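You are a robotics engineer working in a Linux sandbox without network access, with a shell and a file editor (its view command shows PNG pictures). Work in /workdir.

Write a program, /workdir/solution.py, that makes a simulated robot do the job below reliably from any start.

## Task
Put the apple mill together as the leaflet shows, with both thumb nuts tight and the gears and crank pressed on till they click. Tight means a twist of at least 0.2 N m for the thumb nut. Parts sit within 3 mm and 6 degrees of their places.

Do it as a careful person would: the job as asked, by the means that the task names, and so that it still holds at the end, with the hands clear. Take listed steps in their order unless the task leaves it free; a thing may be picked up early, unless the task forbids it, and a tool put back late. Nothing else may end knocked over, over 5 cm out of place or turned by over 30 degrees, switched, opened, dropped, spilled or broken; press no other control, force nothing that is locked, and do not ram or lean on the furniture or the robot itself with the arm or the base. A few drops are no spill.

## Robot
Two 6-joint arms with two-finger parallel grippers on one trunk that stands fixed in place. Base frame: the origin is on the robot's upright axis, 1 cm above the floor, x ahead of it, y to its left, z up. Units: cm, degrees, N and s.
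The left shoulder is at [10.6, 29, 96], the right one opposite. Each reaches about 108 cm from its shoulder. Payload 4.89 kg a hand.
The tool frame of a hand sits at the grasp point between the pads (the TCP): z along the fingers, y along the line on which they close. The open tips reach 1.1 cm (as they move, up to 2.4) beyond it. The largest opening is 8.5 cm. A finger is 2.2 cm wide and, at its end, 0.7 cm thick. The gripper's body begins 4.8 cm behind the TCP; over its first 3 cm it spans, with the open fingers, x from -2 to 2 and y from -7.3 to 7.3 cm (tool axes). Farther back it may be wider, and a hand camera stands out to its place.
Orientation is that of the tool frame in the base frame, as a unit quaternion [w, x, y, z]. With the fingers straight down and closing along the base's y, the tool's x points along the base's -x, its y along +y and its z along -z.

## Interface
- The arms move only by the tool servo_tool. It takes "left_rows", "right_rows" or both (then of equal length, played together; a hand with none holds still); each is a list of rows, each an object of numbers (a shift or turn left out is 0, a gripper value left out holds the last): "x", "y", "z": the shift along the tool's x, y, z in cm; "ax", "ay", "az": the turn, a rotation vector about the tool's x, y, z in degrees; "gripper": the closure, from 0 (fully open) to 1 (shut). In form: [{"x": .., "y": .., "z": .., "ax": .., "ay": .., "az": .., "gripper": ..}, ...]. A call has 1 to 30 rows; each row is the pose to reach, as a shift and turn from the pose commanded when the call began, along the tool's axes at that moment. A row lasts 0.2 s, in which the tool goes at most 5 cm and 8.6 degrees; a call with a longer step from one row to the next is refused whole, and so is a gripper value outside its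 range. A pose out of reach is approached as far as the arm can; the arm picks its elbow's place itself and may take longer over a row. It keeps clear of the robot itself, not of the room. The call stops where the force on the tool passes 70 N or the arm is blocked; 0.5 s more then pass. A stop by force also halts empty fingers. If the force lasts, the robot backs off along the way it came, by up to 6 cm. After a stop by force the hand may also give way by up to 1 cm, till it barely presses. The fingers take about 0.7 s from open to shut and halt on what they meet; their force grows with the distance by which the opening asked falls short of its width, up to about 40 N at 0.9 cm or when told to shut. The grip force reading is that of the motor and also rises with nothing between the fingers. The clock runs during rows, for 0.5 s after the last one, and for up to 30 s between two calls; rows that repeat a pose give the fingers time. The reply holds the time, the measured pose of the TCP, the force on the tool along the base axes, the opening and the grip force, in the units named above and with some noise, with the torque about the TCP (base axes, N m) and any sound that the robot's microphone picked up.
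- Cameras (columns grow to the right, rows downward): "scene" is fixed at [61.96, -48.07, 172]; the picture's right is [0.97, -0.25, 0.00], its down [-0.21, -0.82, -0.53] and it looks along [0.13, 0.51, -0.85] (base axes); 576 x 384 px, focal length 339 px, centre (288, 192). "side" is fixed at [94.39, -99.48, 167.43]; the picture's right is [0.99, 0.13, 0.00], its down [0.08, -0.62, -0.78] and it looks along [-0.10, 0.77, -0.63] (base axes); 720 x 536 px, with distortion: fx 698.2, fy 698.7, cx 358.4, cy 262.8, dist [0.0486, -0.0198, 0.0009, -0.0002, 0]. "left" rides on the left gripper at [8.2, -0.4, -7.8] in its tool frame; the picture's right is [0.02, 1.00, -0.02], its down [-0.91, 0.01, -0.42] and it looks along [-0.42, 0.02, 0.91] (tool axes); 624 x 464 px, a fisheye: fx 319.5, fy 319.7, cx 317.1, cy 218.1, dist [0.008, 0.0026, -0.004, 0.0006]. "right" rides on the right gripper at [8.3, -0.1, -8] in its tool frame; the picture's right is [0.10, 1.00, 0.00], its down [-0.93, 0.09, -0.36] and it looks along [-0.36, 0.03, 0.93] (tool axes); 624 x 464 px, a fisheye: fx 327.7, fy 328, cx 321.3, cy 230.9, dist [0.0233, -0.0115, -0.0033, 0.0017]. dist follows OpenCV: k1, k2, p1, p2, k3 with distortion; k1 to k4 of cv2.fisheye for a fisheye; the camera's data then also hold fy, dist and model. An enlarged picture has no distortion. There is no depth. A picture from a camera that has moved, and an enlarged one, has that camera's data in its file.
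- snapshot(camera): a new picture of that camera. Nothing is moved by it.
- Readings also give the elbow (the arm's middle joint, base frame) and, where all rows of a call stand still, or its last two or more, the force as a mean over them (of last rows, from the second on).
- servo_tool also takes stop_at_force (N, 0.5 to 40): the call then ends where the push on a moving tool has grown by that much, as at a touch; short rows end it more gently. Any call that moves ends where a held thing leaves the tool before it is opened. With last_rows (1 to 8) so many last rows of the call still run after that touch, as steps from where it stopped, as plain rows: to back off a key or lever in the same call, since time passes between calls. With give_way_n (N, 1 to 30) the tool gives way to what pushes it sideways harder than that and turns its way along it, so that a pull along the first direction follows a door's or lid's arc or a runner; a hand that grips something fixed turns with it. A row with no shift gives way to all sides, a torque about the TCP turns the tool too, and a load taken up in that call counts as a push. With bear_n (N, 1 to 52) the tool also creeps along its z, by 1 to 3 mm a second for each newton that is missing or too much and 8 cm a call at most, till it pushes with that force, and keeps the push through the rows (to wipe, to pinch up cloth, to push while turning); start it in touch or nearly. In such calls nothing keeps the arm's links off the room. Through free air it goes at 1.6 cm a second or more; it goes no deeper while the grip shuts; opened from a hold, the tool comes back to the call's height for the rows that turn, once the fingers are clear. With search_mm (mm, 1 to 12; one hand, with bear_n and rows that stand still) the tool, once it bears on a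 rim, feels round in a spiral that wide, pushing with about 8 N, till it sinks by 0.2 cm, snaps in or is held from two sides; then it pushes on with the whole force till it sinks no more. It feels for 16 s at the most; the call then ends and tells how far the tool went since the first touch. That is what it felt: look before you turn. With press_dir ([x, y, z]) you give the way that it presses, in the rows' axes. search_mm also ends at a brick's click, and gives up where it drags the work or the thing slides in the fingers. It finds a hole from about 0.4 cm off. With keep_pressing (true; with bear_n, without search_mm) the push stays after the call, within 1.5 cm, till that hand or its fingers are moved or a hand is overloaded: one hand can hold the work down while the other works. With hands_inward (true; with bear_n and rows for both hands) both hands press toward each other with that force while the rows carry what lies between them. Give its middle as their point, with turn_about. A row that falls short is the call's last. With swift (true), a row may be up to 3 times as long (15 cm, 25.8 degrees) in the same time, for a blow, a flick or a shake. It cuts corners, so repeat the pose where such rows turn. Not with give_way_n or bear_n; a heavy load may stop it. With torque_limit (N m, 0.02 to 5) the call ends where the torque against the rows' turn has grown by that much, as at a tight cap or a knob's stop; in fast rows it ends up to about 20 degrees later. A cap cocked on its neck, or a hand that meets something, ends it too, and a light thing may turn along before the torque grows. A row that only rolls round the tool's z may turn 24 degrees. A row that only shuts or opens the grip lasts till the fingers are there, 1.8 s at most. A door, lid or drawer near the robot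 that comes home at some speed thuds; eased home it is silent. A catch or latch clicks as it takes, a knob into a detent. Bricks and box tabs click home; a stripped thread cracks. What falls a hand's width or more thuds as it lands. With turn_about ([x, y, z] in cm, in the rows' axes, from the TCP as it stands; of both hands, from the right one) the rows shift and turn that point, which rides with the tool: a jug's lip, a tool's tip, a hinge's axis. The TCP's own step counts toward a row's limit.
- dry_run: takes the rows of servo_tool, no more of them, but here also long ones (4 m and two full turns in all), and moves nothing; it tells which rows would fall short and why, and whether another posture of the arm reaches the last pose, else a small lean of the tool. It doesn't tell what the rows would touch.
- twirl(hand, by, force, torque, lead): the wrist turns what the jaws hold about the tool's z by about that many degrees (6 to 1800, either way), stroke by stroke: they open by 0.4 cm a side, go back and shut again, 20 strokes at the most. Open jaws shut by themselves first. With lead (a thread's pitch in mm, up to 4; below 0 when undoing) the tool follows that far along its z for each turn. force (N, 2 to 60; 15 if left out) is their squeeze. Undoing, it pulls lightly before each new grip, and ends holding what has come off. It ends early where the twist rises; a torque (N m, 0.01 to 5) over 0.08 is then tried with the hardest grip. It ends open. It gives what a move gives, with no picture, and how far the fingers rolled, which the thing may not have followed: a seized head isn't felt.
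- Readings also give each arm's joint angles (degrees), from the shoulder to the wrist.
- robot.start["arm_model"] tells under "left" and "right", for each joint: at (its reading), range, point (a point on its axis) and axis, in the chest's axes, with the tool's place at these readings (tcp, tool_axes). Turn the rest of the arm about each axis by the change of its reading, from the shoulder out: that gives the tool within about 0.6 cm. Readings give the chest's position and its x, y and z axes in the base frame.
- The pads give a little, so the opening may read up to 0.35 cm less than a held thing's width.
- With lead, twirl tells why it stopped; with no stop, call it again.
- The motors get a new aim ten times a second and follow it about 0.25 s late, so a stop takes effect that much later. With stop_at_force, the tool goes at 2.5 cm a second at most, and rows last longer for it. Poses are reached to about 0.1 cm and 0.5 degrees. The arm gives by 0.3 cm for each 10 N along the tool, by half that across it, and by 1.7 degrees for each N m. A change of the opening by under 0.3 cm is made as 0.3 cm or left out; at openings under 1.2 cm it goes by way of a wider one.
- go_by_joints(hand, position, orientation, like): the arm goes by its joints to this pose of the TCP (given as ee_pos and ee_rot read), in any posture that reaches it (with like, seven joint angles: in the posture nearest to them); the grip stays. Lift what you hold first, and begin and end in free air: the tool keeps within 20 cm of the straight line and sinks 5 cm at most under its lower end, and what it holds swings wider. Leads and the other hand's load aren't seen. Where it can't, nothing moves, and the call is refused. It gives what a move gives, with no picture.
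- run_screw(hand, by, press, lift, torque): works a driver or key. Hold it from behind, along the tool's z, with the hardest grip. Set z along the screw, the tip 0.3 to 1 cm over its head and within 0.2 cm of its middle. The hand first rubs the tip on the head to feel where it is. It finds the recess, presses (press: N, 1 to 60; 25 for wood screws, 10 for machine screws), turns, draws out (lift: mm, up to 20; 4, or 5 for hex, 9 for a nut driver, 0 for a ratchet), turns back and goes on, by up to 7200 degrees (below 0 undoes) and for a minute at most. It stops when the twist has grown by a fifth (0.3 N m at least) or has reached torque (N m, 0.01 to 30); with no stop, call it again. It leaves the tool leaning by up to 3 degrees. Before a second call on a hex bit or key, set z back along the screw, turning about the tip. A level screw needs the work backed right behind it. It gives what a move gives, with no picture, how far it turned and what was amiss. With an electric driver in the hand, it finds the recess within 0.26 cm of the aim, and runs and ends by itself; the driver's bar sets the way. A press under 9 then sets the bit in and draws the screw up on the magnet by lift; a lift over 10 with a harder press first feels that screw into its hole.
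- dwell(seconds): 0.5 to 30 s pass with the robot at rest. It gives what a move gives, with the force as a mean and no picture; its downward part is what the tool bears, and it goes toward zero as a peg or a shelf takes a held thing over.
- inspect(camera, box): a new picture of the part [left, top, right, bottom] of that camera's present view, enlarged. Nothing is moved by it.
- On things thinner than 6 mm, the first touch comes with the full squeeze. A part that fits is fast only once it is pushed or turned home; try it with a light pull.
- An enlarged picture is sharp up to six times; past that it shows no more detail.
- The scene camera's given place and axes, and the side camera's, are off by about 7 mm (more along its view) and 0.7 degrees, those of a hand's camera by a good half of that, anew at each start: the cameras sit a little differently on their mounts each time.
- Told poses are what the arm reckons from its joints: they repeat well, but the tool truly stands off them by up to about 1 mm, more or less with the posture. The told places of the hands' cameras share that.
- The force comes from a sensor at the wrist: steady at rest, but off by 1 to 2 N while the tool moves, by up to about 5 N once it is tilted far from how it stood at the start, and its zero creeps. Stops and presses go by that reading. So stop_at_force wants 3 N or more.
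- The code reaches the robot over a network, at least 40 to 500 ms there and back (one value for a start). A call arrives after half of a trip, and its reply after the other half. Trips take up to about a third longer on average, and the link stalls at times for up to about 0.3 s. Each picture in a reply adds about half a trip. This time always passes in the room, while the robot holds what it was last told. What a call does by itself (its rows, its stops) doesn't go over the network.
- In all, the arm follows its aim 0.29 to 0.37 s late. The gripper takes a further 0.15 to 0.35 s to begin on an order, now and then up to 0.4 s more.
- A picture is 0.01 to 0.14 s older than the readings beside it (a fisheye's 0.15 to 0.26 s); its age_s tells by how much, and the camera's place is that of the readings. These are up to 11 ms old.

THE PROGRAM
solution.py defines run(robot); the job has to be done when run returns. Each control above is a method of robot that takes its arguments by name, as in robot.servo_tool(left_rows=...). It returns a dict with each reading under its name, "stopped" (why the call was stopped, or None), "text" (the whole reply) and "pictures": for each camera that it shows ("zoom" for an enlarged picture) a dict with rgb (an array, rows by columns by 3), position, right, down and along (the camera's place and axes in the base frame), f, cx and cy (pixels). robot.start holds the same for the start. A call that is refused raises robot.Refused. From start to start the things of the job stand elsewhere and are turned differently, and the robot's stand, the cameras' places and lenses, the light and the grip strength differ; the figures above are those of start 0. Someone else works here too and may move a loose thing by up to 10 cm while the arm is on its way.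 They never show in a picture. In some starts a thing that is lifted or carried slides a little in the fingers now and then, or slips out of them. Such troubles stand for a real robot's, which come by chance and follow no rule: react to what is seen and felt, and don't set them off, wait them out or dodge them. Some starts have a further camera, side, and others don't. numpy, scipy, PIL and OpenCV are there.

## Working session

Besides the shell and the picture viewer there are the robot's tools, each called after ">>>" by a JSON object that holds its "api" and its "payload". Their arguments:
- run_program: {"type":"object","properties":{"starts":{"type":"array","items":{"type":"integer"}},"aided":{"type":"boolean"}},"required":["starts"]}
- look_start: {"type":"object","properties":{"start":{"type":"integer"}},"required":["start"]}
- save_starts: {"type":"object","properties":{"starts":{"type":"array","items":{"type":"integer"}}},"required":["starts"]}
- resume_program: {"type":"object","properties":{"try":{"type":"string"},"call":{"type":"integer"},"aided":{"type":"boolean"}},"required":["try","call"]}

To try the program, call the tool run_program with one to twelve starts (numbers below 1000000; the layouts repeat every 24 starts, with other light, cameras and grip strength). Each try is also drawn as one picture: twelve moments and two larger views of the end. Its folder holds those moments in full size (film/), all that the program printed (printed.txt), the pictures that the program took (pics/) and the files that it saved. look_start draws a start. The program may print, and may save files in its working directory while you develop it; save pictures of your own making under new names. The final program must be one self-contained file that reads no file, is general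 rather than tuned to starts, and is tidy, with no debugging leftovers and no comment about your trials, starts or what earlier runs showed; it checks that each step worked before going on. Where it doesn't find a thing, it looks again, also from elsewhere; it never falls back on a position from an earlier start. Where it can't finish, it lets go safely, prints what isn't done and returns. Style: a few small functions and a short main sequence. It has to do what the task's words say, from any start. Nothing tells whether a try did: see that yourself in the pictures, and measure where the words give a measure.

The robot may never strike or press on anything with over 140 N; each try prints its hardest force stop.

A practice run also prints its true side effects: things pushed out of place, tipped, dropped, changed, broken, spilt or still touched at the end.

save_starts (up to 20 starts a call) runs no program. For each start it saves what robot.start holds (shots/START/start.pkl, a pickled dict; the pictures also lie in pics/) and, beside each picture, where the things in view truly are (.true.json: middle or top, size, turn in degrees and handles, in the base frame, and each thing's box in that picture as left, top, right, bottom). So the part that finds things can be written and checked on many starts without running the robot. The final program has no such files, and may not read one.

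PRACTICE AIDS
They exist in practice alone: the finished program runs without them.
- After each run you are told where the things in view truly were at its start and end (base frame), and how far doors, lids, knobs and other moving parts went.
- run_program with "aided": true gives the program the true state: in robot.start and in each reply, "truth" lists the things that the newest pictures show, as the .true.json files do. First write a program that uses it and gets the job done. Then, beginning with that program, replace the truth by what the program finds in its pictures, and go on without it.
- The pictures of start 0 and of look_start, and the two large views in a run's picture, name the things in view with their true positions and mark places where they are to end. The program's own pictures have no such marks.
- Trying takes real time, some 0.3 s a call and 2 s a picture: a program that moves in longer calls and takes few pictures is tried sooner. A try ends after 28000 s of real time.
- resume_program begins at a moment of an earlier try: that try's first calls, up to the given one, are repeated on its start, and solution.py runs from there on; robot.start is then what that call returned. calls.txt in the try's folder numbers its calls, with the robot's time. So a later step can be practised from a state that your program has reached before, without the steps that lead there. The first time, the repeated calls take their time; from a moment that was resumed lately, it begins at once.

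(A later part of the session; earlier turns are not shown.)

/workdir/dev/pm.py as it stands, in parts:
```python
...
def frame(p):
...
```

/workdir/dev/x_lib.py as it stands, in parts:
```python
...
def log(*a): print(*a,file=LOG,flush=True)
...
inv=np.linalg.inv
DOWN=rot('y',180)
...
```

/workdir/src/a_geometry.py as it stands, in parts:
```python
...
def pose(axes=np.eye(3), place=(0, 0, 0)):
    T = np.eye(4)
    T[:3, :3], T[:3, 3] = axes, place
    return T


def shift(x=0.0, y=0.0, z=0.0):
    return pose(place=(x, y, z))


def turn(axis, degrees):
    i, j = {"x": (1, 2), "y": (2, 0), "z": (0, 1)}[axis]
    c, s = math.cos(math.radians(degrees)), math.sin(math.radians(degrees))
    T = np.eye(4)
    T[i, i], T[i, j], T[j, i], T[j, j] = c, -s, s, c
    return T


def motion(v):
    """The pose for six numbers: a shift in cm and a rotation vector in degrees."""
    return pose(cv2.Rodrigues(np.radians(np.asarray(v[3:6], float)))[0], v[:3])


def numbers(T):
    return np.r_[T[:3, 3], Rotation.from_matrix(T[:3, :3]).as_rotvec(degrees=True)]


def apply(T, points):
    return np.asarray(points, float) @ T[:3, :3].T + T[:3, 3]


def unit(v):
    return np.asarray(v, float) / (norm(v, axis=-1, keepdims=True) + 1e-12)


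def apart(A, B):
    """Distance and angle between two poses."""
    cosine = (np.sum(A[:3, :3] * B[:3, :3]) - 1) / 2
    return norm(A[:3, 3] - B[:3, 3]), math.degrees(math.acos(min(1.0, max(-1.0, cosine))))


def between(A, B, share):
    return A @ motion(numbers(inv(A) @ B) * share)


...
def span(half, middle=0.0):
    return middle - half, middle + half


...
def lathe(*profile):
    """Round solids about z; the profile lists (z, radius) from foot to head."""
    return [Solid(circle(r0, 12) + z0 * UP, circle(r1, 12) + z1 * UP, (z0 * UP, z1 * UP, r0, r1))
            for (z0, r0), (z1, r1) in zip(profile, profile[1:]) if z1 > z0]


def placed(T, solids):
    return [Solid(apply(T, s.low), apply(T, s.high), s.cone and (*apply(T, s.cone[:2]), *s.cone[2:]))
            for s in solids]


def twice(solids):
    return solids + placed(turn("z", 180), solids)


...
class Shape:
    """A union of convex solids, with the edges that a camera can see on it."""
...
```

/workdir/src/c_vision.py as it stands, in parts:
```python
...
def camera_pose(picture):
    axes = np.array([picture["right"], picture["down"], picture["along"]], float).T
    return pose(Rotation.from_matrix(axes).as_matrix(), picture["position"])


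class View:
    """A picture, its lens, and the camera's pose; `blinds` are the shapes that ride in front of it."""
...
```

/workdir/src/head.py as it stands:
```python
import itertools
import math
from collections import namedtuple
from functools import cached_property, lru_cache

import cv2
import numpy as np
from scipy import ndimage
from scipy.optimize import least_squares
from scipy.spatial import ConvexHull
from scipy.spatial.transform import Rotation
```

```bash
cd /workdir; python3 - <<'E'
import pickle,numpy as np
s=pickle.load(open('shots/3/start.pkl','rb'))
for k,v in s.items():
    if k not in('pictures','text','arm_model'): print(k,v)
for k,p in s['pictures'].items(): print(k,{a:b for a,b in p.items() if a!='rgb'})
L=pickle.load(open('runs/008_start0/log.pkl','rb'))
print({a:b for a,b in L[2]['pic'].items() if a!='rgb'})
import glob
print([ (f.split('/')[1],sorted(pickle.load(open(f,'rb'))['pictures'])) for f in sorted(glob.glob('shots/*/start.pkl'))[:8]])
E
grep -h -v '^move\|^shot' runs/00[2-8]*/log.txt | sort | uniq -c | sort -rn | head -12 | cut -c1-260
```

```text
stopped None
clock 0.0
left_ee_pos [41.99, 49.17, 109.82]
left_ee_rot [0.001, 0.001, 1.0, 0.001]
left_contact_force [0.0, 0.0, 0.0]
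left_torque [0.0, 0.0, 0.0]
left_gripper_width 8.5
left_gripper_force 0.0
left_joint angles [-32.7, -20.8, 0.0, 113.3, 92.7, 90.0, -32.8]
left_elbow [-6.31, 33.29, 135.7]
right_ee_pos [56.05, 0.75, 104.53]
right_ee_rot [0.0, 0.0, 1.0, 0.001]
right_contact_force [0.0, 0.0, 0.0]
right_torque [0.0, 0.0, 0.0]
right_gripper_width 8.5
right_gripper_force 0.0
right_joint angles [28.7, 21.8, 0.0, 78.1, 100.0, 90.0, 28.7]
right_elbow [19.5, -33.81, 135.51]
chest position [0.01, 0.0, 96.01]
chest axes [[1.0, 0.0, 0.0], [0.0, 1.0, 0.0], [0.0, 0.0, 1.0]]
scene {'position': array([117.61, -19.27, 174.17]), 'right': array([0.6621, 0.7494, 0.    ]), 'down': array([ 0.6059, -0.5353, -0.5885]), 'along': array([-0.441 ,  0.3896, -0.8085]), 'f': 371.7, 'cx': 288.0, 'cy': 192.0, 'age_s': 0.032}
right {'position': array([ 47.98,   0.82, 112.68]), 'right': array([-0.0933,  0.9956,  0.0106]), 'down': array([0.8622, 0.0754, 0.501 ]), 'along': array([ 0.4979,  0.0559, -0.8654]), 'f': 335.1, 'cx': 317.4, 'cy': 239.2, 'fy': 335.3, 'dist': array([ 0.0098, -0.0049, -0.0023,  0.0007]), 'model': 'fisheye', 'age_s': 0.211}
left {'position': array([ 33.62,  48.94, 118.08]), 'right': array([0.0572, 0.9976, 0.0384]), 'down': array([ 0.9277, -0.0673,  0.3672]), 'along': array([ 0.3689,  0.0147, -0.9293]), 'f': 333.4, 'cx': 303.8, 'cy': 240.7, 'fy': 333.6, 'dist': array([-0.0162,  0.0058, -0.0015,  0.0006]), 'model': 'fisheye', 'age_s': 0.213}
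side {'position': array([ 35.46, -55.06, 201.07]), 'right': array([ 0.9364, -0.351 ,  0.    ]), 'down': array([-0.2883, -0.7693, -0.5702]), 'along': array([ 0.2001,  0.5339, -0.8215]), 'f': 646.4, 'cx': 359.4, 'cy': 277.5, 'fy': 644.0, 'dist': array([ 0.0485, -0.0159, -0.0008, -0.0003,  0.    ]), 'model': 'radial', 'age_s': 0.03}
{'position': array([ 62.07, -25.92, 112.02]), 'right': array([-1.    , -0.0027, -0.0023]), 'down': array([-0.0023,  0.0027,  1.    ]), 'along': array([-0.0027,  1.    , -0.0027]), 'f': 1013.5, 'cx': 314.6, 'cy': 313.2, 'age_s': 0.192}
[('0', ['left', 'right', 'scene', 'side']), ('1', ['left', 'right', 'scene', 'side']), ('10', ['left', 'right', 'scene', 'side']), ('11', ['left', 'right', 'scene', 'side']), ('2', ['left', 'right', 'scene', 'side']), ('24', ['left', 'right', 'scene', 'side']), ('25', ['left', 'right', 'scene', 'side']), ('26', ['left', 'right', 'scene', 'side'])]
      1 (np.float64(0.1007166232644513), np.float64(0.14283153728455117)) [ 18.06708522   9.78798003  91.35789881 101.18174369  89.89116612
      1 (np.float64(0.08406908227295931), np.float64(0.1421810695357942)) [-19.40884369   6.2463093  101.71408471 107.96039401  90.
      1  -19.29425216]
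      1   18.41089293]
      1     left hand out of reach, approached as far as the arm can: row 26 (row 26: the arm would meet the robot's body; short by 0.8 cm and 3.0 degrees)
      1     left hand out of reach, approached as far as the arm can: row 1 (row 1: the arm would meet the robot's body; short by 2.7 cm and 7.0 degrees)
      1     left hand out of reach, approached as far as the arm can: row 1 (row 1: the arm would meet the robot's body; short by 1.9 cm and 7.0 degrees)
```

```bash
cd /workdir; cat > src/d_arm.py <<'E'
# ---------------------------------------------------------------- the arms

HANDS = ("left", "right")
MIRROR = np.diag([1.0, -1, 1, 1])
SHOULDER = np.array([6.0, -42.0, 96.0])
UPPER_ARM, FOREARM, WRIST_ASIDE, WRIST_AHEAD, HAND_LENGTH = 42.5, 39.2, 13.35, 10.0, 24.2
JOINT_RANGE = np.array([(-120, 120), (-80, 105), (12, 155), (-60, 265), (20, 160), (-168, 168)])


def mirrored(side, T):
    """The left arm is the mirror image of the right one."""
    return T if side == "right" else MIRROR @ T @ MIRROR


def links(q):
    upper = shift(*SHOULDER) @ turn("z", q[0]) @ turn("y", q[1])
    lower = upper @ shift(z=UPPER_ARM) @ turn("y", q[2])
    wrist = lower @ shift(0, WRIST_ASIDE, FOREARM) @ turn("y", -q[3])
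    return upper, lower, wrist, wrist @ shift(WRIST_AHEAD) @ turn("x", 90 - q[4])


def tool_pose(side, q):
    return mirrored(side, links(q)[3] @ turn("z", -q[5]) @ shift(z=-HAND_LENGTH) @ DOWN)


def posture(side, T):
    """Joint angles for a tool pose, or for an array of them; NaN where the arm can't take it."""
    T = mirrored(side, T)
    x, y, z = np.moveaxis(T[..., :3, 3] - HAND_LENGTH * T[..., :3, 2] - SHOULDER, -1, 0)
    with np.errstate(invalid="ignore"):
        pan = np.arctan2(y, x) - np.arcsin(WRIST_ASIDE / np.hypot(x, y))
        c, s = np.cos(pan)[..., None], np.sin(pan)[..., None]
        ahead, aside = c * T[..., 0, :3] + s * T[..., 1, :3], c * T[..., 1, :3] - s * T[..., 0, :3]
        pitch = np.arctan2(-ahead[..., 2], -T[..., 2, 2])
        a = np.sqrt(x * x + y * y - WRIST_ASIDE ** 2) - WRIST_AHEAD * np.cos(pitch)
        b = z + WRIST_AHEAD * np.sin(pitch)
        elbow = np.arccos((a * a + b * b - UPPER_ARM ** 2 - FOREARM ** 2) / (2 * UPPER_ARM * FOREARM))
        lift = np.arctan2(a, b) - np.arctan2(FOREARM * np.sin(elbow), UPPER_ARM + FOREARM * np.cos(elbow))
        q = np.degrees(np.stack([pan, lift, elbow, lift + elbow - pitch, np.arccos(aside[..., 2]),
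                                 np.arctan2(aside[..., 0], aside[..., 1])], -1))
    return np.where(((q > JOINT_RANGE[:, 0]) & (q < JOINT_RANGE[:, 1])).all(-1, keepdims=True), q, np.nan)


def reaches(side, T):
    return not np.isnan(posture(side, T)).any()


# For each link, the balls (x, y, z, radius) that cover it.
LINK_BALLS = [np.array(balls, float) for balls in (
    [(0, 13.8, z, 7) for z in range(0, 44, 7)] + [(0, 6, UPPER_ARM, 7)],
    [(0, 0, z, 6.5 if z < 6 else 5.3) for z in range(0, 41, 5)] + [(0, 5, FOREARM, 5.3)],
    [(x, 0, 0, 5.2) for x in (-2, 2, 6)],
    [(0, 0, z, 5) for z in (2, -2, -6)] + [(0, 0, -10, 4.5)])]


def arm_balls(side, q):
    middles = np.vstack([apply(T, balls[:, :3]) for T, balls in zip(links(q), LINK_BALLS)])
    return middles * (1, 1 if side == "right" else -1, 1), np.vstack(LINK_BALLS)[:, 3]


@lru_cache(None)
def jaws(opening):
    """The gripper up to its flange, in the tool frame."""
    half, tip = opening / 2, tip_reach(opening)
    levels = [(tip, PAD / 2, half, half + 0.75), (tip - 3.8, PAD / 2, half, half + 1.35),
              (tip - 4.8, 1.95, half - 0.4, half + 2.8), (-6.2 - 0.2 * opening, 1.95, 0, 6.2 + 0.17 * opening),
              (-10.3, 1.95, 0, 5.0 + 0.3 * opening)]
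    outlines = [box(span(x), (inner, outer), (z, z)).low for z, x, inner, outer in levels]
    finger = [Solid(a, b) for a, b in zip(outlines, outlines[1:])]
    return Shape(twice(finger) + [box(span(1.95), span(4.2), (-7, -4.8)), box(span(3.2), span(3.8), (-10.3, -7.5))])


def housing(camera):
    """The flange, the camera and their fittings, in the tool frame."""
    x, y, z = camera[:3, 3]
    strut = Solid(box((2, 4), span(1.3), (-13, -13)).low, box(span(1.4, x + 0.6), span(1.3, y), (z - 2.4, z - 2.4)).low)
    return Shape(lathe((-15, 4.1), (-10.3, 3.9)) + [strut, box((-5.6, -3), span(1.8), (-12.2, -8.2))]
                 + placed(camera, [box(span(1.5), span(1.5), (-3.2, 0.1))]))


def straight(A, B, step=4.5, angle=8.0):
    """The poses along the straight way from A to B."""
    distance, degrees = apart(A, B)
    count = max(1, math.ceil(max(distance / step, degrees / angle)))
    return [between(A, B, k / count) for k in range(1, count + 1)]


def sweep(side, a, b):
    """The tool's poses while the joints go evenly from one posture to another."""
    count = 1
    while True:
        poses = [tool_pose(side, a + (b - a) * k / count) for k in range(count + 1)]
        excess = (np.array([apart(A, B) for A, B in zip(poses, poses[1:])]) / (4.4, 7.6)).max()
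        if excess <= 1:
            return poses[1:]
        count = max(count + 1, int(count * excess))


class Arm:
    """One arm: its readings, its moves and its camera. `load` is the thing in its fingers."""

    def __init__(self, robot, side):
        self.robot, self.side = robot, side
        self.mounts, self.correction, self.load = [], np.eye(4), None
        self.read(robot.start)
        self.aim = self.pose
        self.look()
        self.housing = housing(self.mount)

    def read(self, reply):
        w, x, y, z = reply[self.side + "_ee_rot"]
        self.pose = pose(Rotation.from_quat([x, y, z, w]).as_matrix(), reply[self.side + "_ee_pos"])
        self.joints = np.delete(reply[self.side + "_joint angles"], 2)
        self.opening = reply[self.side + "_gripper_width"]
        self.force = np.array(reply[self.side + "_contact_force"])
        self.text, self.stopped = reply["text"], reply["stopped"]

    def call(self, tool, aim=None, **arguments):
        """Runs one of the robot's tools; rows count from its aim, which the readings show only roughly."""
        self.read(getattr(self.robot, tool)(**arguments))
        near = aim is not None and not self.stopped and np.less(apart(aim, self.pose), (0.16, 0.7)).all()
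        self.aim = between(aim, self.pose, 0.2) if near else self.pose
        trace(self, tool, aim, arguments)  #dbg

    def follow(self, poses, opening=None, **options):
        """Leads the tool through the poses; False if it was stopped on the way."""
        rows = [T for A, B in zip([self.aim, *poses], poses) for T in straight(A, B, 4.8, 8.4)]
        grip = {} if opening is None else {"gripper": float(np.clip(1 - opening / WIDEST, 0, 1))}
        while rows:
            count = len(list(itertools.takewhile(lambda T: apart(self.aim, T)[1] < 170, rows[:30])))
            steps = [dict(zip(("x", "y", "z", "ax", "ay", "az"), numbers(inv(self.aim) @ T).tolist()), **grip)
                     for T in rows[:count]]
            self.call("servo_tool", rows[count - 1], **{self.side + "_rows": steps}, **options)
            if self.stopped:
                return False
            rows = [T for B in rows[count:count + 1] for T in straight(self.aim, B, 4.8, 8.4)] + rows[count + 1:]
        return True

    def slide(self, T, step=2.5, opening=None, **options):
        return self.follow(straight(self.aim, T, step, 2 * step + 1) + [T], opening, **options)

    def open(self, opening):
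        self.follow([self.aim], opening)

    def look(self):
        reply = self.robot.snapshot(camera=self.side)
        picture = reply["pictures"][self.side]
        self.read(reply)
        self.mounts.append(numbers(inv(self.pose) @ camera_pose(picture)))
        self.mount = motion(np.mean(self.mounts, 0))
        self.pose = camera_pose(picture) @ inv(self.mount)
        blind = jaws(round(self.opening, 1)), inv(self.mount @ self.correction)
        keep(self, picture, reply)  #dbg
        return View(picture, self.correction, [blind], self.side)
E
cat > dev/dbg.py <<'E'
import time, pickle
np.set_printoptions(suppress=True, linewidth=200, precision=2)
LOG = open('log.txt', 'w')
T0 = time.time()
SHOTS = []
CALLS = [0]
def log(*a): print(f'{time.time() - T0:5.0f}', *a, file=LOG, flush=True)
def trace(arm, tool, aim, arguments):
    CALLS[0] += 1
    rows = arguments.get(arm.side + '_rows', [])
    err = numbers(inv(aim) @ arm.pose) if aim is not None else ''
    extra = {k: v for k, v in arguments.items() if not k.endswith('_rows')}
    log(f'  #{CALLS[0]}', arm.side[0], tool if tool != 'servo_tool' else '', len(rows), extra or '', 'at', arm.pose[:3, 3], 'err', err, 'F', arm.force, 'w', arm.opening, arm.stopped or '')
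    for l in arm.text.split('\n'):
        if l.strip() and not l.startswith(('left_', 'right_', 'clock', 'chest')) and 'joints allow' not in l: log('       >', l)
def keep(arm, picture, reply):
    CALLS[0] += 1
    SHOTS.append(dict(side=arm.side, pic=dict(picture, rgb=cv2.imencode('.png', np.asarray(picture['rgb']))[1]), pose=arm.pose, opening=arm.opening, correction=arm.correction, mount=arm.mount, truth=reply.get('truth'), call=CALLS[0]))
    log(f'  #{CALLS[0]}', arm.side[0], 'shot', len(SHOTS) - 1)
def dump(): pickle.dump(SHOTS, open('shots.pkl', 'wb'))
E
cat > src/b_parts.py <<'E'
# ---------------------------------------------------------------- the parts

WIDEST, PAD = 8.53, 2.2


def tip_reach(opening):
    """How far the finger tips stand out beyond the TCP."""
    return 1.1 + 5.7 * (math.sqrt(1 - ((opening / 2 - 0.52) / 5.7) ** 2) - 0.756)
E
cat > dev/lib.py <<'E'
import glob,os,pickle,sys,time
_cwd=os.getcwd();os.makedirs('/tmp/w',exist_ok=True);os.chdir('/tmp/w')
for _f in ['/workdir/src/head.py','/workdir/dev/dbg.py']+sorted(glob.glob('/workdir/src/?_*.py')): exec(compile(open(_f).read(),_f,'exec'))
os.chdir(_cwd)
E
python3 - <<'E'
exec(open('/workdir/dev/lib.py').read())
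r=np.random.default_rng(0)
for s in HANDS:
    q=np.array([10,20,80,110,70,40.]);T=tool_pose(s,q);print(posture(s,T),posture(s,np.array([[T,T@shift(z=100)]])))
print(tool_pose('left',[-19.5, 6.2, 101.7, 108.0, 89.9, -19.4]))
mount=pose(Rotation.from_matrix(np.array([[.1,1,0],[-.93,.09,-.36],[-.36,.03,.93]]).T).as_matrix(),(8.3,-.1,-8))
SURVEY=[(66,-66,0,0,-15),(84,-58,-100,15,-20),(80,-56,120,-15,-10),(80,-36,0,15,10),(72,-40,-110,-20,10),(78,-22,-130,10,-20),(78,-10,20,-15,-10),(66,-10,110,0,-20)]
def tools(S): return [shift(x,y,109)@turn('z',a)@turn('x',b)@turn('y',c)@DOWN for x,y,a,b,c in S]
def evaluate(S,verbose=False):
    Ts=tools(S);Q=[posture('right',T) for T in Ts]
    if np.isnan(Q).any():
        if verbose: print(np.array(Q))
        return 1e9
    C=[T@mount for T in Ts];J=[]
    for T,c in zip(Ts,C):
        # residual: tool error = f(hand-eye, world shift)
        j=[numbers(inv(T)@c@motion(v)@inv(mount))/.01 for v in np.eye(6)*.01]+[numbers(inv(T)@shift(80,-40,74)@motion(v)@shift(-80,40,-74)@T)/.01 for v in np.eye(6)*.01]
        J.append(np.array(j).T/np.array([.04,.04,.04,.04,.04,.04])[:,None])
    J=np.vstack(J);sd=np.sqrt(np.diag(inv(J.T@J)))
    X,Y=np.meshgrid(np.arange(52,112,4),np.arange(-82,3,4));P=np.c_[X.ravel(),Y.ravel(),np.full(X.size,75.)];n=0
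    for c in C:
        p=apply(inv(c),P);t=np.arctan2(norm(p[:,:2],axis=1),p[:,2]);px=unit(p[:,:2])*t[:,None]*330
        n=n+((abs(px[:,0])<295)&(px[:,1]>-215)&(px[:,1]<150)&(unit(c[:3,3]-P)[:,2]>.74))
    travel=sum(len(sweep('right',a,b)) for a,b in zip(Q,Q[1:]))
    if verbose:
        print(sd.round(3),travel);print(n.reshape(X.shape).T);print(np.array(Q).round());print(np.array([[*c[:3,3],*(c[:3,3]+c[:3,2]*(c[2,3]-74)/-c[2,2])[:2]] for c in C]).round())
    return 150*norm(sd[:3])+60*norm(sd[3:6])+10*(np.maximum(3-n,0)**2).mean()+travel*.05+sum(max(0,28-q[2])+max(0,abs(q[5])-150)*.2 for q in Q)
S=np.array(SURVEY[:7],float)
S=np.array([(62,-66,0,0,0),(76,-60,-100,0,0),(76,-50,100,0,0),(76,-36,0,0,0),(72,-40,-110,0,0),(72,-10,-100,0,0),(72,-10,20,0,0)],float)
best=evaluate(S)
for it in range(2500):
    N=S.copy();i=r.integers(len(S));N[i]+=np.round(r.normal(size=5)*(2,2,1.5,1,1)*r.choice([.5,1,2]))*(2,2,10,5,5)
    if r.random()<.1: j=r.integers(len(S));N[[i,j]]=N[[j,i]]
    if abs(N[:,3:]).max()>35 or N[:,0].min()<55 or N[:,0].max()>90 or N[:,1].min()<-72 or N[:,1].max()>0: continue
    e=evaluate(N)
    if e<best+.03*r.exponential():S,best=N,e
print(best,[tuple(map(int,s)) for s in S]);evaluate(S,True)
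E
```

```text
[ 10.  20.  80. 110.  70.  40.] [[[ 10.  20.  80. 110.  70.  40.]
  [ nan  nan  nan  nan  nan  nan]]]
[ 10.  20.  80. 110.  70.  40.] [[[ 10.  20.  80. 110.  70.  40.]
  [ nan  nan  nan  nan  nan  nan]]]
[[ -1.    -0.     0.    59.43]
 [ -0.     1.    -0.    46.71]
 [ -0.    -0.    -1.   102.02]
 [  0.     0.     0.     1.  ]]
nan [(62, -66, 0, 0, 0), (76, -60, -100, 0, 0), (76, -50, 100, 0, 0), (76, -36, 0, 0, 0), (72, -40, -110, 0, 0), (72, -10, -100, 0, 0), (72, -10, 20, 0, 0)]
[ nan  nan  nan 0.02 0.02 0.04 0.02 0.02  nan 0.01 0.02 0.04] 94
[[2 3 3 3 3 4 4 4 4 4 4 4 3 4 2 2 3 4 4 3 3 2]
 [2 3 3 4 4 5 5 5 5 4 5 5 5 5 3 4 4 4 3 3 3 2]
 [2 3 3 4 5 5 5 5 5 5 5 5 6 6 5 4 4 4 3 3 3 2]
 [2 2 4 4 5 5 5 5 6 6 6 7 6 6 5 4 4 3 3 3 3 2]
 [2 2 4 4 5 5 5 5 6 6 6 6 6 5 5 5 4 3 3 3 3 3]
 [2 2 3 5 5 5 5 5 6 6 6 6 6 5 5 5 3 3 3 3 3 2]
 [2 2 2 5 5 5 5 5 5 6 6 6 5 5 5 5 3 3 3 3 3 2]
 [2 2 2 4 5 5 5 5 5 6 6 5 5 5 5 5 3 3 3 3 3 2]
 [2 2 2 3 5 5 5 5 5 5 5 5 5 5 5 5 3 3 3 3 3 2]
 [2 2 2 2 5 5 5 5 5 4 5 4 5 5 5 4 3 3 3 3 2 2]
 [1 1 1 1 3 4 4 4 4 4 4 4 5 5 5 3 3 3 3 2 2 2]
 [1 1 1 1 2 3 4 4 4 4 4 3 4 5 5 3 3 3 2 2 2 2]
 [1 1 1 1 2 2 3 4 4 4 4 3 3 3 4 3 3 2 2 2 2 1]
 [0 1 1 1 2 2 2 3 3 4 4 3 3 2 2 1 1 1 1 1 1 1]
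 [0 0 1 1 2 2 2 2 3 3 3 3 1 1 1 0 0 1 1 1 1 1]]
[[ -36.   14.   82.   96.   90.  -36.]
 [ -25.   31.   58.   89.   90.   75.]
 [ -17.   28.   62.   90.   90. -117.]
 [  -6.   28.   63.   91.   90.   -6.]
 [ -10.   21.   72.   93.   90.  100.]
 [  15.   33.   55.   88.   90.  115.]
 [  15.   33.   55.   88.   90.   -5.]]
[[ 54. -66. 117.  70. -65.]
 [ 77. -52. 117.  76. -68.]
 [ 78. -58. 117.  73. -42.]
 [ 68. -36. 117.  84. -35.]
 [ 75. -32. 117.  71. -48.]
 [ 73.  -2. 117.  72. -18.]
 [ 64. -13. 117.  79.  -6.]]<stdin>:19: RuntimeWarning: invalid value encountered in sqrt
```

```bash
cd /workdir; cat > dev/sv_opt.py <<'E'
exec(open('/workdir/dev/lib.py').read())
r=np.random.default_rng(int(sys.argv[1]))
mount=pose(Rotation.from_matrix(np.array([[.0,1,0],[-.91,.0,-.42],[-.42,.0,.91]]).T).as_matrix(),(8.3,-.1,-8))
def tools(S): return [shift(x,y,109)@turn('z',a)@turn('x',b)@turn('y',c)@DOWN for x,y,a,b,c in S]
def evaluate(S,verbose=False):
    Ts=tools(S);Q=[posture('right',T) for T in Ts]
    if np.isnan(Q).any(): return 1e9
    C=[T@mount for T in Ts];J=[]
    for T,c in zip(Ts,C):
        j=[numbers(inv(T)@c@motion(v)@inv(mount))/.01 for v in np.eye(6)*.01]+[numbers(inv(T)@shift(80,-40,74)@motion(v)@shift(-80,40,-74)@T)/.01 for v in np.eye(6)*.01]
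        J.append(np.array(j).T/.04)
    J=np.vstack(J);sd=np.sqrt(np.diag(inv(J.T@J+np.eye(12))))
    X,Y=np.meshgrid(np.arange(52,113,4),np.arange(-82,3,4));P=np.c_[X.ravel(),Y.ravel(),np.full(X.size,75.)];n=0
    for c in C:
        p=apply(inv(c),P);t=np.arctan2(norm(p[:,:2],axis=1),p[:,2]);px=unit(p[:,:2])*t[:,None]*340
        n=n+((abs(px[:,0])<295)&(px[:,1]>-215)&(px[:,1]<150)&(unit(c[:3,3]-P)[:,2]>.72))
    travel=sum(len(sweep('right',a,b)) for a,b in zip(Q,Q[1:]))
    if verbose:
        print(sd.round(3),travel);print(n.reshape(X.shape).T);print(np.array(Q).round());print(np.array([[*c[:3,3],*(c[:3,3]+c[:3,2]*(c[2,3]-74)/-c[2,2])[:2]] for c in C]).round())
    return 100*norm(sd[:3])+60*norm(sd[3:6])+20*(np.maximum(3-n,0)**2).mean()+travel*.04+sum(max(0,28-q[2])+max(0,abs(q[5])-150)*.2 for q in Q)
S=np.array([(62,-66,0,0,0),(76,-60,-100,0,0),(76,-50,100,0,0),(76,-36,0,0,0),(72,-40,-110,0,0),(72,-10,-100,0,0),(72,-10,20,0,0)],float)
best=evaluate(S)
for it in range(4000):
    N=S.copy();i=r.integers(len(S));N[i]+=np.round(r.normal(size=5)*(2,2,1.5,1,1)*r.choice([.5,1,2]))*(2,2,10,5,5)
    if r.random()<.1: j=r.integers(len(S));N[[i,j]]=N[[j,i]]
    if abs(N[:,3:]).max()>30 or N[:,0].min()<55 or N[:,0].max()>90 or N[:,1].min()<-72 or N[:,1].max()>0: continue
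    e=evaluate(N)
    if e<best+.03*r.exponential():S,best=N,e
print(best,[tuple(map(int,s)) for s in S]);evaluate(S,True)
E
python3 dev/sv_opt.py 1 > /tmp/a1 & python3 dev/sv_opt.py 2 >/tmp/a2; wait; cat /tmp/a1; head -2 /tmp/a2
```

```text
8.556203222747346 [(82, -22, -100, -15, 25), (82, -26, -100, -15, 20), (82, -64, -100, 0, 15), (78, -70, -90, 5, 0), (90, -58, 0, 30, -30), (78, -10, 90, -20, 30), (80, -50, 100, 15, 30)]
[0.02 0.02 0.04 0.02 0.02 0.03 0.02 0.02 0.04 0.01 0.02 0.03] 51
[[3 3 3 3 3 3 3 3 3 3 4 3 4 4 3 3 3 3 3 3 3 3]
 [3 3 3 3 3 3 3 3 3 3 4 3 4 4 3 3 3 3 3 3 3 3]
 [3 3 3 3 3 3 3 3 3 3 4 3 4 4 3 3 3 3 3 3 3 3]
 [3 3 3 3 3 3 3 3 3 3 4 3 4 4 3 3 3 3 3 3 3 3]
 [3 3 3 3 3 3 3 3 3 3 4 3 4 3 3 3 3 3 3 3 3 3]
 [3 3 3 3 3 3 3 3 3 3 4 4 4 3 3 3 3 3 3 3 3 3]
 [3 3 3 3 3 3 3 3 3 3 4 4 3 3 3 3 3 3 3 3 3 3]
 [3 3 3 3 3 3 3 3 3 4 4 5 3 3 3 3 3 3 3 3 3 3]
 [3 3 3 4 3 3 3 3 3 4 4 5 3 3 3 3 3 3 3 3 3 3]
 [3 3 3 4 4 4 4 3 3 4 4 5 3 3 3 3 3 3 3 3 3 3]
 [3 3 4 4 4 4 4 4 4 5 4 5 3 3 3 3 3 3 3 3 3 3]
 [3 3 4 4 4 4 4 4 4 5 5 6 5 4 3 3 3 3 3 3 3 3]
 [3 4 4 4 4 4 4 4 3 5 6 5 5 3 3 3 3 3 3 3 3 3]
 [4 4 4 4 4 4 4 4 4 4 6 5 4 3 3 3 3 3 3 3 3 3]
 [3 4 4 4 4 4 4 4 5 4 5 4 4 4 3 3 3 3 3 3 3 3]
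 [3 3 3 4 4 4 4 4 5 3 4 3 3 4 3 3 3 3 3 3 3 3]]
[[  -3.   47.   33.   68.   63.   97.]
 [  -5.   48.   29.   64.   69.   96.]
 [ -30.   46.   33.   73.   76.   69.]
 [ -32.   36.   51.   91.   87.   58.]
 [ -30.   39.   57.  113.   51.  -16.]
 [  24.   41.   49.   94.  125.  -62.]
 [  -6.   40.   48.   83.  123. -109.]]
[[ 85. -18. 119.  73. -16.]
 [ 85. -21. 119.  73. -23.]
 [ 83. -58. 119.  82. -66.]
 [ 77. -62. 117.  81. -82.]
 [ 79. -59. 111. 140. -38.]
 [ 74. -13. 119.  91. -18.]
 [ 83. -53. 120.  72. -59.]]
9.427667396455288 [(82, -24, -100, -15, 30), (80, -28, -90, -10, 30), (82, -46, 70, 0, 30), (74, -10, 90, -5, 30), (60, -46, 10, 30, -30), (82, -68, -90, 5, 5), (80, -66, -90, 5, 15)]
[0.02 0.02 0.04 0.02 0.02 0.03 0.02 0.02 0.04 0.01 0.02 0.03] 65
```

```bash
cd /workdir; python3 - <<'E'
src=open('/workdir/dev/sv_opt.py').read().split('S=np.array([(62')[0].replace('int(sys.argv[1])','0');exec(src)
S=np.array([(80,-74,-90,0,15),(80,-30,-100,-15,25),(68,-20,-10,-20,-10),(66,-60,10,25,-10),(80,-46,90,10,30),(74,-4,90,-15,20),(76,-44,130,10,-10)],float)
print(evaluate(S,True))
E
```

```text
1000000000.0
```

```bash
cd /workdir; python3 - <<'E'
src=open('/workdir/dev/sv_opt.py').read().split('S=np.array([(62')[0].replace('int(sys.argv[1])','0');exec(src)
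S=np.array([(78,-72,-90,0,15),(80,-30,-100,-15,25),(68,-20,-10,-20,-10),(66,-60,10,25,-10),(80,-46,90,10,30),(74,-6,90,-15,25),(70,-44,130,10,-10)],float)
print([posture('right',T) for T in tools(S)]);print(evaluate(S,True))
E
```

```text
[array([-36.26,  48.03,  27.91,  66.94,  77.95,  52.78]), array([-9.18, 41.37, 41.58, 68.31, 64.79, 90.87]), array([ 15.89,  22.74,  72.97,  96.28, 112.26,  24.01]), array([-38.42,  19.4 ,  75.49,  82.5 ,  66.04, -48.83]), array([ -3.89,  41.05,  44.65,  77.95, 120.6 , -94.45]), array([ 26.66,  39.91,  48.11,  89.33, 118.88, -60.33]), array([ -13.1 ,   27.69,   60.48,   74.18,   91.86, -142.  ])]
[0.02 0.02 0.04 0.01 0.02 0.03 0.02 0.02 0.04 0.01 0.01 0.03] 71
[[1 3 3 3 3 3 3 4 4 4 6 5 5 5 3 3 2 2 2 2 2 2]
 [2 3 3 4 4 4 4 5 5 5 7 6 6 5 3 3 3 2 2 2 2 3]
 [2 3 3 3 4 4 4 5 5 5 6 6 6 5 4 4 4 3 3 3 3 3]
 [2 3 3 3 3 4 4 5 5 5 6 6 6 5 4 4 4 4 3 3 3 3]
 [2 3 3 3 3 3 4 4 5 5 6 6 6 5 4 4 4 4 3 3 3 3]
 [3 3 3 3 3 3 3 4 5 5 6 6 6 5 4 4 4 4 3 3 3 3]
 [3 3 3 3 3 3 3 3 5 6 6 6 6 4 4 4 4 4 3 3 3 3]
 [3 3 3 3 3 3 3 3 4 6 6 6 6 4 4 4 4 4 3 3 3 3]
 [3 3 3 3 3 3 3 3 3 5 6 6 5 4 4 4 4 4 3 3 3 3]
 [3 3 3 3 3 3 3 3 3 4 5 5 5 4 4 4 4 4 3 3 3 3]
 [2 3 3 3 3 3 3 3 3 4 4 4 5 4 4 4 4 3 3 3 3 3]
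 [2 2 2 2 2 2 2 2 2 3 3 4 4 3 4 4 3 3 3 3 2 2]
 [2 2 2 2 2 2 2 2 3 3 3 4 4 3 2 2 2 2 2 2 2 2]
 [2 2 2 2 2 2 2 2 3 3 3 2 3 2 2 2 2 2 2 2 2 2]
 [2 2 2 2 2 2 2 2 3 3 3 2 2 2 2 2 2 2 2 2 2 2]
 [1 2 2 2 2 2 2 3 3 3 3 2 2 1 1 2 2 2 2 2 2 2]]
[[ -36.   48.   28.   67.   78.   53.]
 [  -9.   41.   42.   68.   65.   91.]
 [  16.   23.   73.   96.  112.   24.]
 [ -38.   19.   75.   83.   66.  -49.]
 [  -4.   41.   45.   78.  121.  -94.]
 [  27.   40.   48.   89.  119.  -60.]
 [ -13.   28.   60.   74.   92. -142.]]
[[ 78. -66. 119.  78. -74.]
 [ 83. -26. 119.  71. -24.]
 [ 59. -16. 115.  86. -36.]
 [ 57. -64. 115.  85. -40.]
 [ 82. -49. 120.  74. -53.]
 [ 71. -10. 119.  83. -10.]
 [ 77. -51. 115.  53. -33.]]
15.912560820352251
```

```bash
cd /workdir; cat > build.py <<'E'
import sys,glob,re
# build.py [extra files...]: debug build; build.py final: the tidy one
final=sys.argv[1:]==['final']
files=['src/head.py']+([] if final else ['dev/dbg.py'])+sorted(glob.glob('src/?_*.py'))+([] if final else sys.argv[1:])
parts=[open(f).read().strip('\n') for f in files]
text='\n\n\n'.join(parts)+'\n'
if final: text=''.join(l for l in text.splitlines(True) if not l.rstrip().endswith('#dbg'))
compile(text,'solution.py','exec');open('solution.py','w').write(text);print(len(text.splitlines()),'lines')
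E
cat > dev/run_survey.py <<'E'
def run(robot):
    arms=[Arm(robot,s) for s in HANDS]
    S=[(80,-30,-100,-15,25),(78,-72,-90,0,15),(66,-60,10,25,-10),(70,-44,130,10,-10),(80,-46,90,10,30),(74,-6,90,-15,25),(68,-20,-10,-20,-10)]
    P=shift(45,-58,112)@DOWN
    def go(a,T):
        p=sweep(a.side,a.joints,posture(a.side,mirrored(a.side,T)));a.follow(p+p[-1:]*2)
    go(arms[0],P)
    for a in arms[::-1]:
        for x,y,yaw,b,c in S:
            go(a,shift(x,y,109)@turn('z',yaw)@turn('x',b)@turn('y',c)@DOWN);a.look()
        go(a,P)
    dump()
E
python3 build.py dev/run_survey.py
```

```text
552 lines
```

>>> {"api": "run_program", "payload": {"starts": [1,3,4,7,8,34], "aided": true}}

```text
start 1: the program crashed; ended at 0 s after 1 calls; force stops 0; side effects: none; picture: runs/011_start1/film.png
truly, at the start (base frame, cm): mill frame middle [93.2, -19.0, 81.0], turned -14.0 degrees; pulp dish middle [73.7, 4.2, 76.1], turned -108.0 degrees; long roller middle [88.2, -42.6, 77.8], turned -105.0 degrees; short roller middle [91.7, -34.2, 77.8], turned -105.0 degrees; scraper board middle [81.7, 16.7, 78.2], turned -112.0 degrees; bearing bar middle [77.8, -56.5, 74.5], turned -29.0 degrees; scraper board middle [78.7, 23.0, 78.2], turned -94.0 degrees; bearing bar middle [80.0, -70.1, 74.5], turned -146.0 degrees; hopper middle [101.4, 11.3, 78.1], turned 11.0 degrees; finger guard middle [95.4, 35.2, 75.0], turned 54.0 degrees; large gear middle [62.7, -56.7, 75.3], turned 27.0 degrees; small gear middle [104.4, -3.5, 75.3], turned 62.0 degrees; crank middle [67.8, -13.4, 75.1], turned -17.0 degrees; thumb nut middle [59.4, -37.8, 74.9], turned 129.0 degrees; thumb nut middle [84.1, 0.0, 74.9], turned 69.0 degrees; roller rest middle [91.0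, -38.8, 76.0], turned -105.0 degrees
truly, at the end (base frame, cm): mill frame middle [93.2, -19.0, 81.0], turned -14.0 degrees; pulp dish middle [73.7, 4.2, 76.1], turned -108.0 degrees; long roller middle [88.2, -42.6, 77.8], turned -105.0 degrees; short roller middle [91.7, -34.2, 77.8], turned -105.0 degrees; scraper board middle [81.7, 16.7, 78.2], turned -112.0 degrees; bearing bar middle [77.8, -56.5, 74.5], turned -29.0 degrees; scraper board middle [78.7, 23.0, 78.2], turned -94.0 degrees; bearing bar middle [80.0, -70.1, 74.5], turned -146.0 degrees; hopper middle [101.4, 11.3, 78.1], turned 11.0 degrees; finger guard middle [95.4, 35.2, 75.0], turned 54.0 degrees; large gear middle [62.7, -56.7, 75.3], turned 27.0 degrees; small gear middle [104.4, -3.5, 75.3], turned 62.0 degrees; crank middle [67.8, -13.4, 75.1], turned -17.0 degrees; thumb nut middle [59.4, -37.8, 74.9], turned 129.0 degrees; thumb nut middle [84.1, 0.0, 74.9], turned 69.0 degrees; roller rest middle [91.0, -38.8, 76.0], turned -105.0 degrees
Traceback (most recent call last):
  File "solution.py", line 542, in run
    arms=[Arm(robot,s) for s in HANDS]
          ~~~^^^^^^^^^
  File "solution.py", line 491, in __init__
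    self.look()
    ~~~~~~~~~^^
  File "solution.py", line 532, in look
    self.read(reply)
    ~~~~~~~~~^^^^^^^
  File "solution.py", line 495, in read
    w, x, y, z = reply[self.side + "_ee_rot"]
                 ~~~~~^^^^^^^^^^^^^^^^^^^^^^^
KeyError: 'left_ee_rot'

start 3: the program crashed; ended at 0 s after 1 calls; force stops 0; side effects: none; picture: runs/011_start3/film.png
truly, at the start (base frame, cm): mill frame middle [72.5, 26.3, 80.3], turned -170.0 degrees; pulp dish middle [78.3, 46.9, 75.4], turned 82.0 degrees; long roller middle [85.0, 1.3, 77.1], turned -67.0 degrees; short roller middle [82.5, 10.0, 77.1], turned -67.0 degrees; scraper board middle [52.9, 46.8, 77.5], turned -61.0 degrees; bearing bar middle [80.7, -7.3, 73.7], turned 11.0 degrees; scraper board middle [60.4, 56.5, 77.5], turned -89.0 degrees; bearing bar middle [85.3, -13.2, 73.7], turned 17.0 degrees; hopper middle [75.7, 65.7, 77.4], turned 174.0 degrees; finger guard middle [57.8, 75.5, 74.2], turned 121.0 degrees; large gear middle [78.8, -25.5, 74.5], turned -175.0 degrees; small gear middle [64.4, 4.7, 74.5], turned 107.0 degrees; crank middle [66.3, -18.0, 74.3], turned 144.0 degrees; thumb nut middle [56.0, 23.1, 74.1], turned 127.0 degrees; thumb nut middle [60.5, -11.7, 74.1], turned 161.0 degrees; roller rest middle [84.8, 6.0, 75.2], turned -67.0 degrees
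truly, at the end (base frame, cm): mill frame middle [72.5, 26.3, 80.3], turned -170.0 degrees; pulp dish middle [78.3, 46.9, 75.4], turned 82.0 degrees; long roller middle [85.0, 1.3, 77.1], turned -67.0 degrees; short roller middle [82.5, 10.0, 77.1], turned -67.0 degrees; scraper board middle [52.9, 46.8, 77.5], turned -61.0 degrees; bearing bar middle [80.7, -7.3, 73.7], turned 11.0 degrees; scraper board middle [60.4, 56.5, 77.5], turned -89.0 degrees; bearing bar middle [85.3, -13.2, 73.7], turned 17.0 degrees; hopper middle [75.7, 65.7, 77.4], turned 174.0 degrees; finger guard middle [57.8, 75.5, 74.2], turned 121.0 degrees; large gear middle [78.8, -25.5, 74.5], turned -175.0 degrees; small gear middle [64.4, 4.7, 74.5], turned 107.0 degrees; crank middle [66.3, -18.0, 74.3], turned 144.0 degrees; thumb nut middle [56.0, 23.1, 74.1], turned 127.0 degrees; thumb nut middle [60.5, -11.7, 74.1], turned 161.0 degrees; roller rest middle [84.8, 6.0, 75.2], turned -67.0 degrees
Traceback (most recent call last):
  File "solution.py", line 542, in run
    arms=[Arm(robot,s) for s in HANDS]
          ~~~^^^^^^^^^
  File "solution.py", line 491, in __init__
    self.look()
    ~~~~~~~~~^^
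  File "solution.py", line 532, in look
    self.read(reply)
    ~~~~~~~~~^^^^^^^
  File "solution.py", line 495, in read
    w, x, y, z = reply[self.side + "_ee_rot"]
                 ~~~~~^^^^^^^^^^^^^^^^^^^^^^^
KeyError: 'left_ee_rot'

start 4: the program crashed; ended at 0 s after 1 calls; force stops 0; side effects: none; picture: runs/011_start4/film.png
truly, at the start (base frame, cm): mill frame middle [83.2, 18.6, 80.6], turned -75.0 degrees; pulp dish middle [62.3, 34.6, 75.7], turned 9.0 degrees; long roller middle [97.3, 41.3, 77.4], turned -76.0 degrees; short roller middle [96.2, 50.3, 77.4], turned -76.0 degrees; scraper board middle [60.6, 44.7, 77.8], turned -70.0 degrees; bearing bar middle [102.2, -10.0, 74.0], turned 2.0 degrees; scraper board middle [70.7, 54.5, 77.8], turned -77.0 degrees; bearing bar middle [93.3, -22.6, 74.0], turned 153.0 degrees; hopper middle [90.6, -0.4, 77.7], turned 14.0 degrees; finger guard middle [87.3, 60.2, 74.5], turned 6.0 degrees; large gear middle [78.5, -30.8, 74.8], turned -159.0 degrees; small gear middle [73.4, -4.7, 74.8], turned 139.0 degrees; crank middle [75.5, -14.4, 74.6], turned -28.0 degrees; thumb nut middle [77.3, 39.0, 74.4], turned 156.0 degrees; thumb nut middle [68.3, 20.4, 74.4], turned -102.0 degrees
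truly, at the end (base frame, cm): mill frame middle [83.2, 18.6, 80.6], turned -75.0 degrees; pulp dish middle [62.3, 34.6, 75.7], turned 9.0 degrees; long roller middle [97.3, 41.3, 77.4], turned -76.0 degrees; short roller middle [96.2, 50.3, 77.4], turned -76.0 degrees; scraper board middle [60.6, 44.7, 77.8], turned -70.0 degrees; bearing bar middle [102.2, -10.0, 74.0], turned 2.0 degrees; scraper board middle [70.7, 54.5, 77.8], turned -77.0 degrees; bearing bar middle [93.3, -22.6, 74.0], turned 153.0 degrees; hopper middle [90.6, -0.4, 77.7], turned 14.0 degrees; finger guard middle [87.3, 60.2, 74.5], turned 6.0 degrees; large gear middle [78.5, -30.8, 74.8], turned -159.0 degrees; small gear middle [73.4, -4.7, 74.8], turned 139.0 degrees; crank middle [75.5, -14.4, 74.6], turned -28.0 degrees; thumb nut middle [77.3, 39.0, 74.4], turned 156.0 degrees; thumb nut middle [68.3, 20.4, 74.4], turned -102.0 degrees
Traceback (most recent call last):
  File "solution.py", line 542, in run
    arms=[Arm(robot,s) for s in HANDS]
          ~~~^^^^^^^^^
  File "solution.py", line 491, in __init__
    self.look()
    ~~~~~~~~~^^
  File "solution.py", line 532, in look
    self.read(reply)
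    ~~~~~~~~~^^^^^^^
  File "solution.py", line 495, in read
    w, x, y, z = reply[self.side + "_ee_rot"]
                 ~~~~~^^^^^^^^^^^^^^^^^^^^^^^
KeyError: 'left_ee_rot'

start 7: the program crashed; ended at 1 s after 1 calls; force stops 0; side effects: none; picture: runs/011_start7/film.png
truly, at the start (base frame, cm): mill frame middle [89.4, -26.5, 82.0], turned -94.0 degrees; pulp dish middle [98.8, -7.2, 77.1], turned 69.0 degrees; long roller middle [91.4, -57.0, 78.9], turned -74.0 degrees; short roller middle [90.0, -48.0, 78.9], turned -74.0 degrees; scraper board middle [82.5, 3.3, 79.2], turned -88.0 degrees; bearing bar middle [82.2, -63.7, 75.5], turned 166.0 degrees; scraper board middle [85.5, 14.5, 79.2], turned -102.0 degrees; bearing bar middle [85.0, -76.7, 75.5], turned -15.0 degrees; hopper middle [108.3, 13.8, 79.1], turned -20.0 degrees; finger guard middle [75.3, 14.6, 76.0], turned 77.0 degrees; large gear middle [73.0, -51.9, 76.3], turned 54.0 degrees; small gear middle [68.8, -39.1, 76.3], turned -22.0 degrees; crank middle [61.6, -52.5, 76.1], turned -83.0 degrees; thumb nut middle [66.2, -66.0, 75.9], turned -172.0 degrees; thumb nut middle [70.9, -22.8, 75.9], turned 41.0 degrees; roller rest middle [91.8, -52.3, 77.0], turned -74.0 degrees
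truly, at the end (base frame, cm): mill frame middle [89.4, -26.5, 82.0], turned -94.0 degrees; pulp dish middle [98.8, -7.2, 77.1], turned 69.0 degrees; long roller middle [91.4, -57.0, 78.9], turned -74.0 degrees; short roller middle [90.0, -48.0, 78.9], turned -74.0 degrees; scraper board middle [82.5, 3.3, 79.2], turned -88.0 degrees; bearing bar middle [82.2, -63.7, 75.5], turned 166.0 degrees; scraper board middle [85.5, 14.5, 79.2], turned -102.0 degrees; bearing bar middle [85.0, -76.7, 75.5], turned -15.0 degrees; hopper middle [108.3, 13.8, 79.1], turned -20.0 degrees; finger guard middle [75.3, 14.6, 76.0], turned 77.0 degrees; large gear middle [73.0, -51.9, 76.3], turned 54.0 degrees; small gear middle [68.8, -39.1, 76.3], turned -22.0 degrees; crank middle [61.6, -52.5, 76.1], turned -83.0 degrees; thumb nut middle [66.2, -66.0, 75.9], turned -172.0 degrees; thumb nut middle [70.9, -22.8, 75.9], turned 41.0 degrees; roller rest middle [91.8, -52.3, 77.0], turned -74.0 degrees
Traceback (most recent call last):
  File "solution.py", line 542, in run
    arms=[Arm(robot,s) for s in HANDS]
          ~~~^^^^^^^^^
  File "solution.py", line 491, in __init__
    self.look()
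    ~~~~~~~~~^^
  File "solution.py", line 532, in look
    self.read(reply)
    ~~~~~~~~~^^^^^^^
  File "solution.py", line 495, in read
    w, x, y, z = reply[self.side + "_ee_rot"]
                 ~~~~~^^^^^^^^^^^^^^^^^^^^^^^
KeyError: 'left_ee_rot'

start 8: the program crashed; ended at 0 s after 1 calls; force stops 0; side effects: none; picture: runs/011_start8/film.png
truly, at the start (base frame, cm): mill frame middle [88.8, 19.9, 81.3], turned 96.0 degrees; pulp dish middle [59.9, 40.0, 76.4], turned -173.0 degrees; long roller middle [71.9, 42.1, 78.1], turned -163.0 degrees; short roller middle [80.9, 43.6, 78.1], turned -163.0 degrees; scraper board middle [58.8, 49.5, 78.5], turned -98.0 degrees; bearing bar middle [71.4, -22.2, 74.8], turned -157.0 degrees; scraper board middle [56.8, 57.3, 78.5], turned -101.0 degrees; bearing bar middle [94.3, -21.6, 74.8], turned -99.0 degrees; hopper middle [91.2, -4.0, 78.4], turned 31.0 degrees; finger guard middle [69.0, 68.5, 75.3], turned -176.0 degrees; large gear middle [83.5, -27.7, 75.6], turned -106.0 degrees; small gear middle [65.6, 18.8, 75.6], turned 32.0 degrees; crank middle [63.6, 0.7, 75.4], turned -6.0 degrees; thumb nut middle [75.7, -13.9, 75.2], turned -157.0 degrees; thumb nut middle [66.1, 26.0, 75.2], turned 162.0 degrees
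truly, at the end (base frame, cm): mill frame middle [88.8, 19.9, 81.3], turned 96.0 degrees; pulp dish middle [59.9, 40.0, 76.4], turned -173.0 degrees; long roller middle [71.9, 42.1, 78.1], turned -163.0 degrees; short roller middle [80.9, 43.6, 78.1], turned -163.0 degrees; scraper board middle [58.8, 49.5, 78.5], turned -98.0 degrees; bearing bar middle [71.4, -22.2, 74.8], turned -157.0 degrees; scraper board middle [56.8, 57.3, 78.5], turned -101.0 degrees; bearing bar middle [94.3, -21.6, 74.8], turned -99.0 degrees; hopper middle [91.2, -4.0, 78.4], turned 31.0 degrees; finger guard middle [69.0, 68.5, 75.3], turned -176.0 degrees; large gear middle [83.5, -27.7, 75.6], turned -106.0 degrees; small gear middle [65.6, 18.8, 75.6], turned 32.0 degrees; crank middle [63.6, 0.7, 75.4], turned -6.0 degrees; thumb nut middle [75.7, -13.9, 75.2], turned -157.0 degrees; thumb nut middle [66.1, 26.0, 75.2], turned 162.0 degrees
Traceback (most recent call last):
  File "solution.py", line 542, in run
    arms=[Arm(robot,s) for s in HANDS]
          ~~~^^^^^^^^^
  File "solution.py", line 491, in __init__
    self.look()
    ~~~~~~~~~^^
  File "solution.py", line 532, in look
    self.read(reply)
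    ~~~~~~~~~^^^^^^^
  File "solution.py", line 495, in read
    w, x, y, z = reply[self.side + "_ee_rot"]
                 ~~~~~^^^^^^^^^^^^^^^^^^^^^^^
KeyError: 'left_ee_rot'

start 34: the program crashed; ended at 0 s after 1 calls; force stops 0; side effects: none; picture: runs/011_start34/film.png
truly, at the start (base frame, cm): mill frame middle [83.5, -8.4, 82.0], turned -92.0 degrees; pulp dish middle [77.2, 11.5, 77.2], turned 23.0 degrees; long roller middle [87.5, -34.4, 78.9], turned -100.0 degrees; short roller middle [90.2, -25.7, 78.9], turned -100.0 degrees; scraper board middle [70.9, 18.7, 79.3], turned -82.0 degrees; bearing bar middle [64.2, -41.8, 75.5], turned -97.0 degrees; scraper board middle [74.2, 26.9, 79.3], turned -84.0 degrees; bearing bar middle [96.7, -53.5, 75.5], turned -76.0 degrees; hopper middle [102.9, 18.9, 79.2], turned 60.0 degrees; finger guard middle [94.6, 41.2, 76.0], turned 36.0 degrees; large gear middle [67.4, -13.9, 76.3], turned -98.0 degrees; small gear middle [71.1, -34.8, 76.3], turned -93.0 degrees; crank middle [80.5, -51.4, 76.1], turned 161.0 degrees; thumb nut middle [64.6, -28.2, 75.9], turned 122.0 degrees; thumb nut middle [63.5, -2.1, 75.9], turned -32.0 degrees; roller rest middle [89.9, -30.3, 77.0], turned -100.0 degrees
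truly, at the end (base frame, cm): mill frame middle [83.5, -8.4, 82.0], turned -92.0 degrees; pulp dish middle [77.2, 11.5, 77.2], turned 23.0 degrees; long roller middle [87.5, -34.4, 78.9], turned -100.0 degrees; short roller middle [90.2, -25.7, 78.9], turned -100.0 degrees; scraper board middle [70.9, 18.7, 79.3], turned -82.0 degrees; bearing bar middle [64.2, -41.8, 75.5], turned -97.0 degrees; scraper board middle [74.2, 26.9, 79.3], turned -84.0 degrees; bearing bar middle [96.7, -53.5, 75.5], turned -76.0 degrees; hopper middle [102.9, 18.9, 79.2], turned 60.0 degrees; finger guard middle [94.6, 41.2, 76.0], turned 36.0 degrees; large gear middle [67.4, -13.9, 76.3], turned -98.0 degrees; small gear middle [71.1, -34.8, 76.3], turned -93.0 degrees; crank middle [80.5, -51.4, 76.1], turned 161.0 degrees; thumb nut middle [64.6, -28.2, 75.9], turned 122.0 degrees; thumb nut middle [63.5, -2.1, 75.9], turned -32.0 degrees; roller rest middle [89.9, -30.3, 77.0], turned -100.0 degrees
Traceback (most recent call last):
  File "solution.py", line 542, in run
    arms=[Arm(robot,s) for s in HANDS]
          ~~~^^^^^^^^^
  File "solution.py", line 491, in __init__
    self.look()
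    ~~~~~~~~~^^
  File "solution.py", line 532, in look
    self.read(reply)
    ~~~~~~~~~^^^^^^^
  File "solution.py", line 495, in read
    w, x, y, z = reply[self.side + "_ee_rot"]
                 ~~~~~^^^^^^^^^^^^^^^^^^^^^^^
KeyError: 'left_ee_rot'
```

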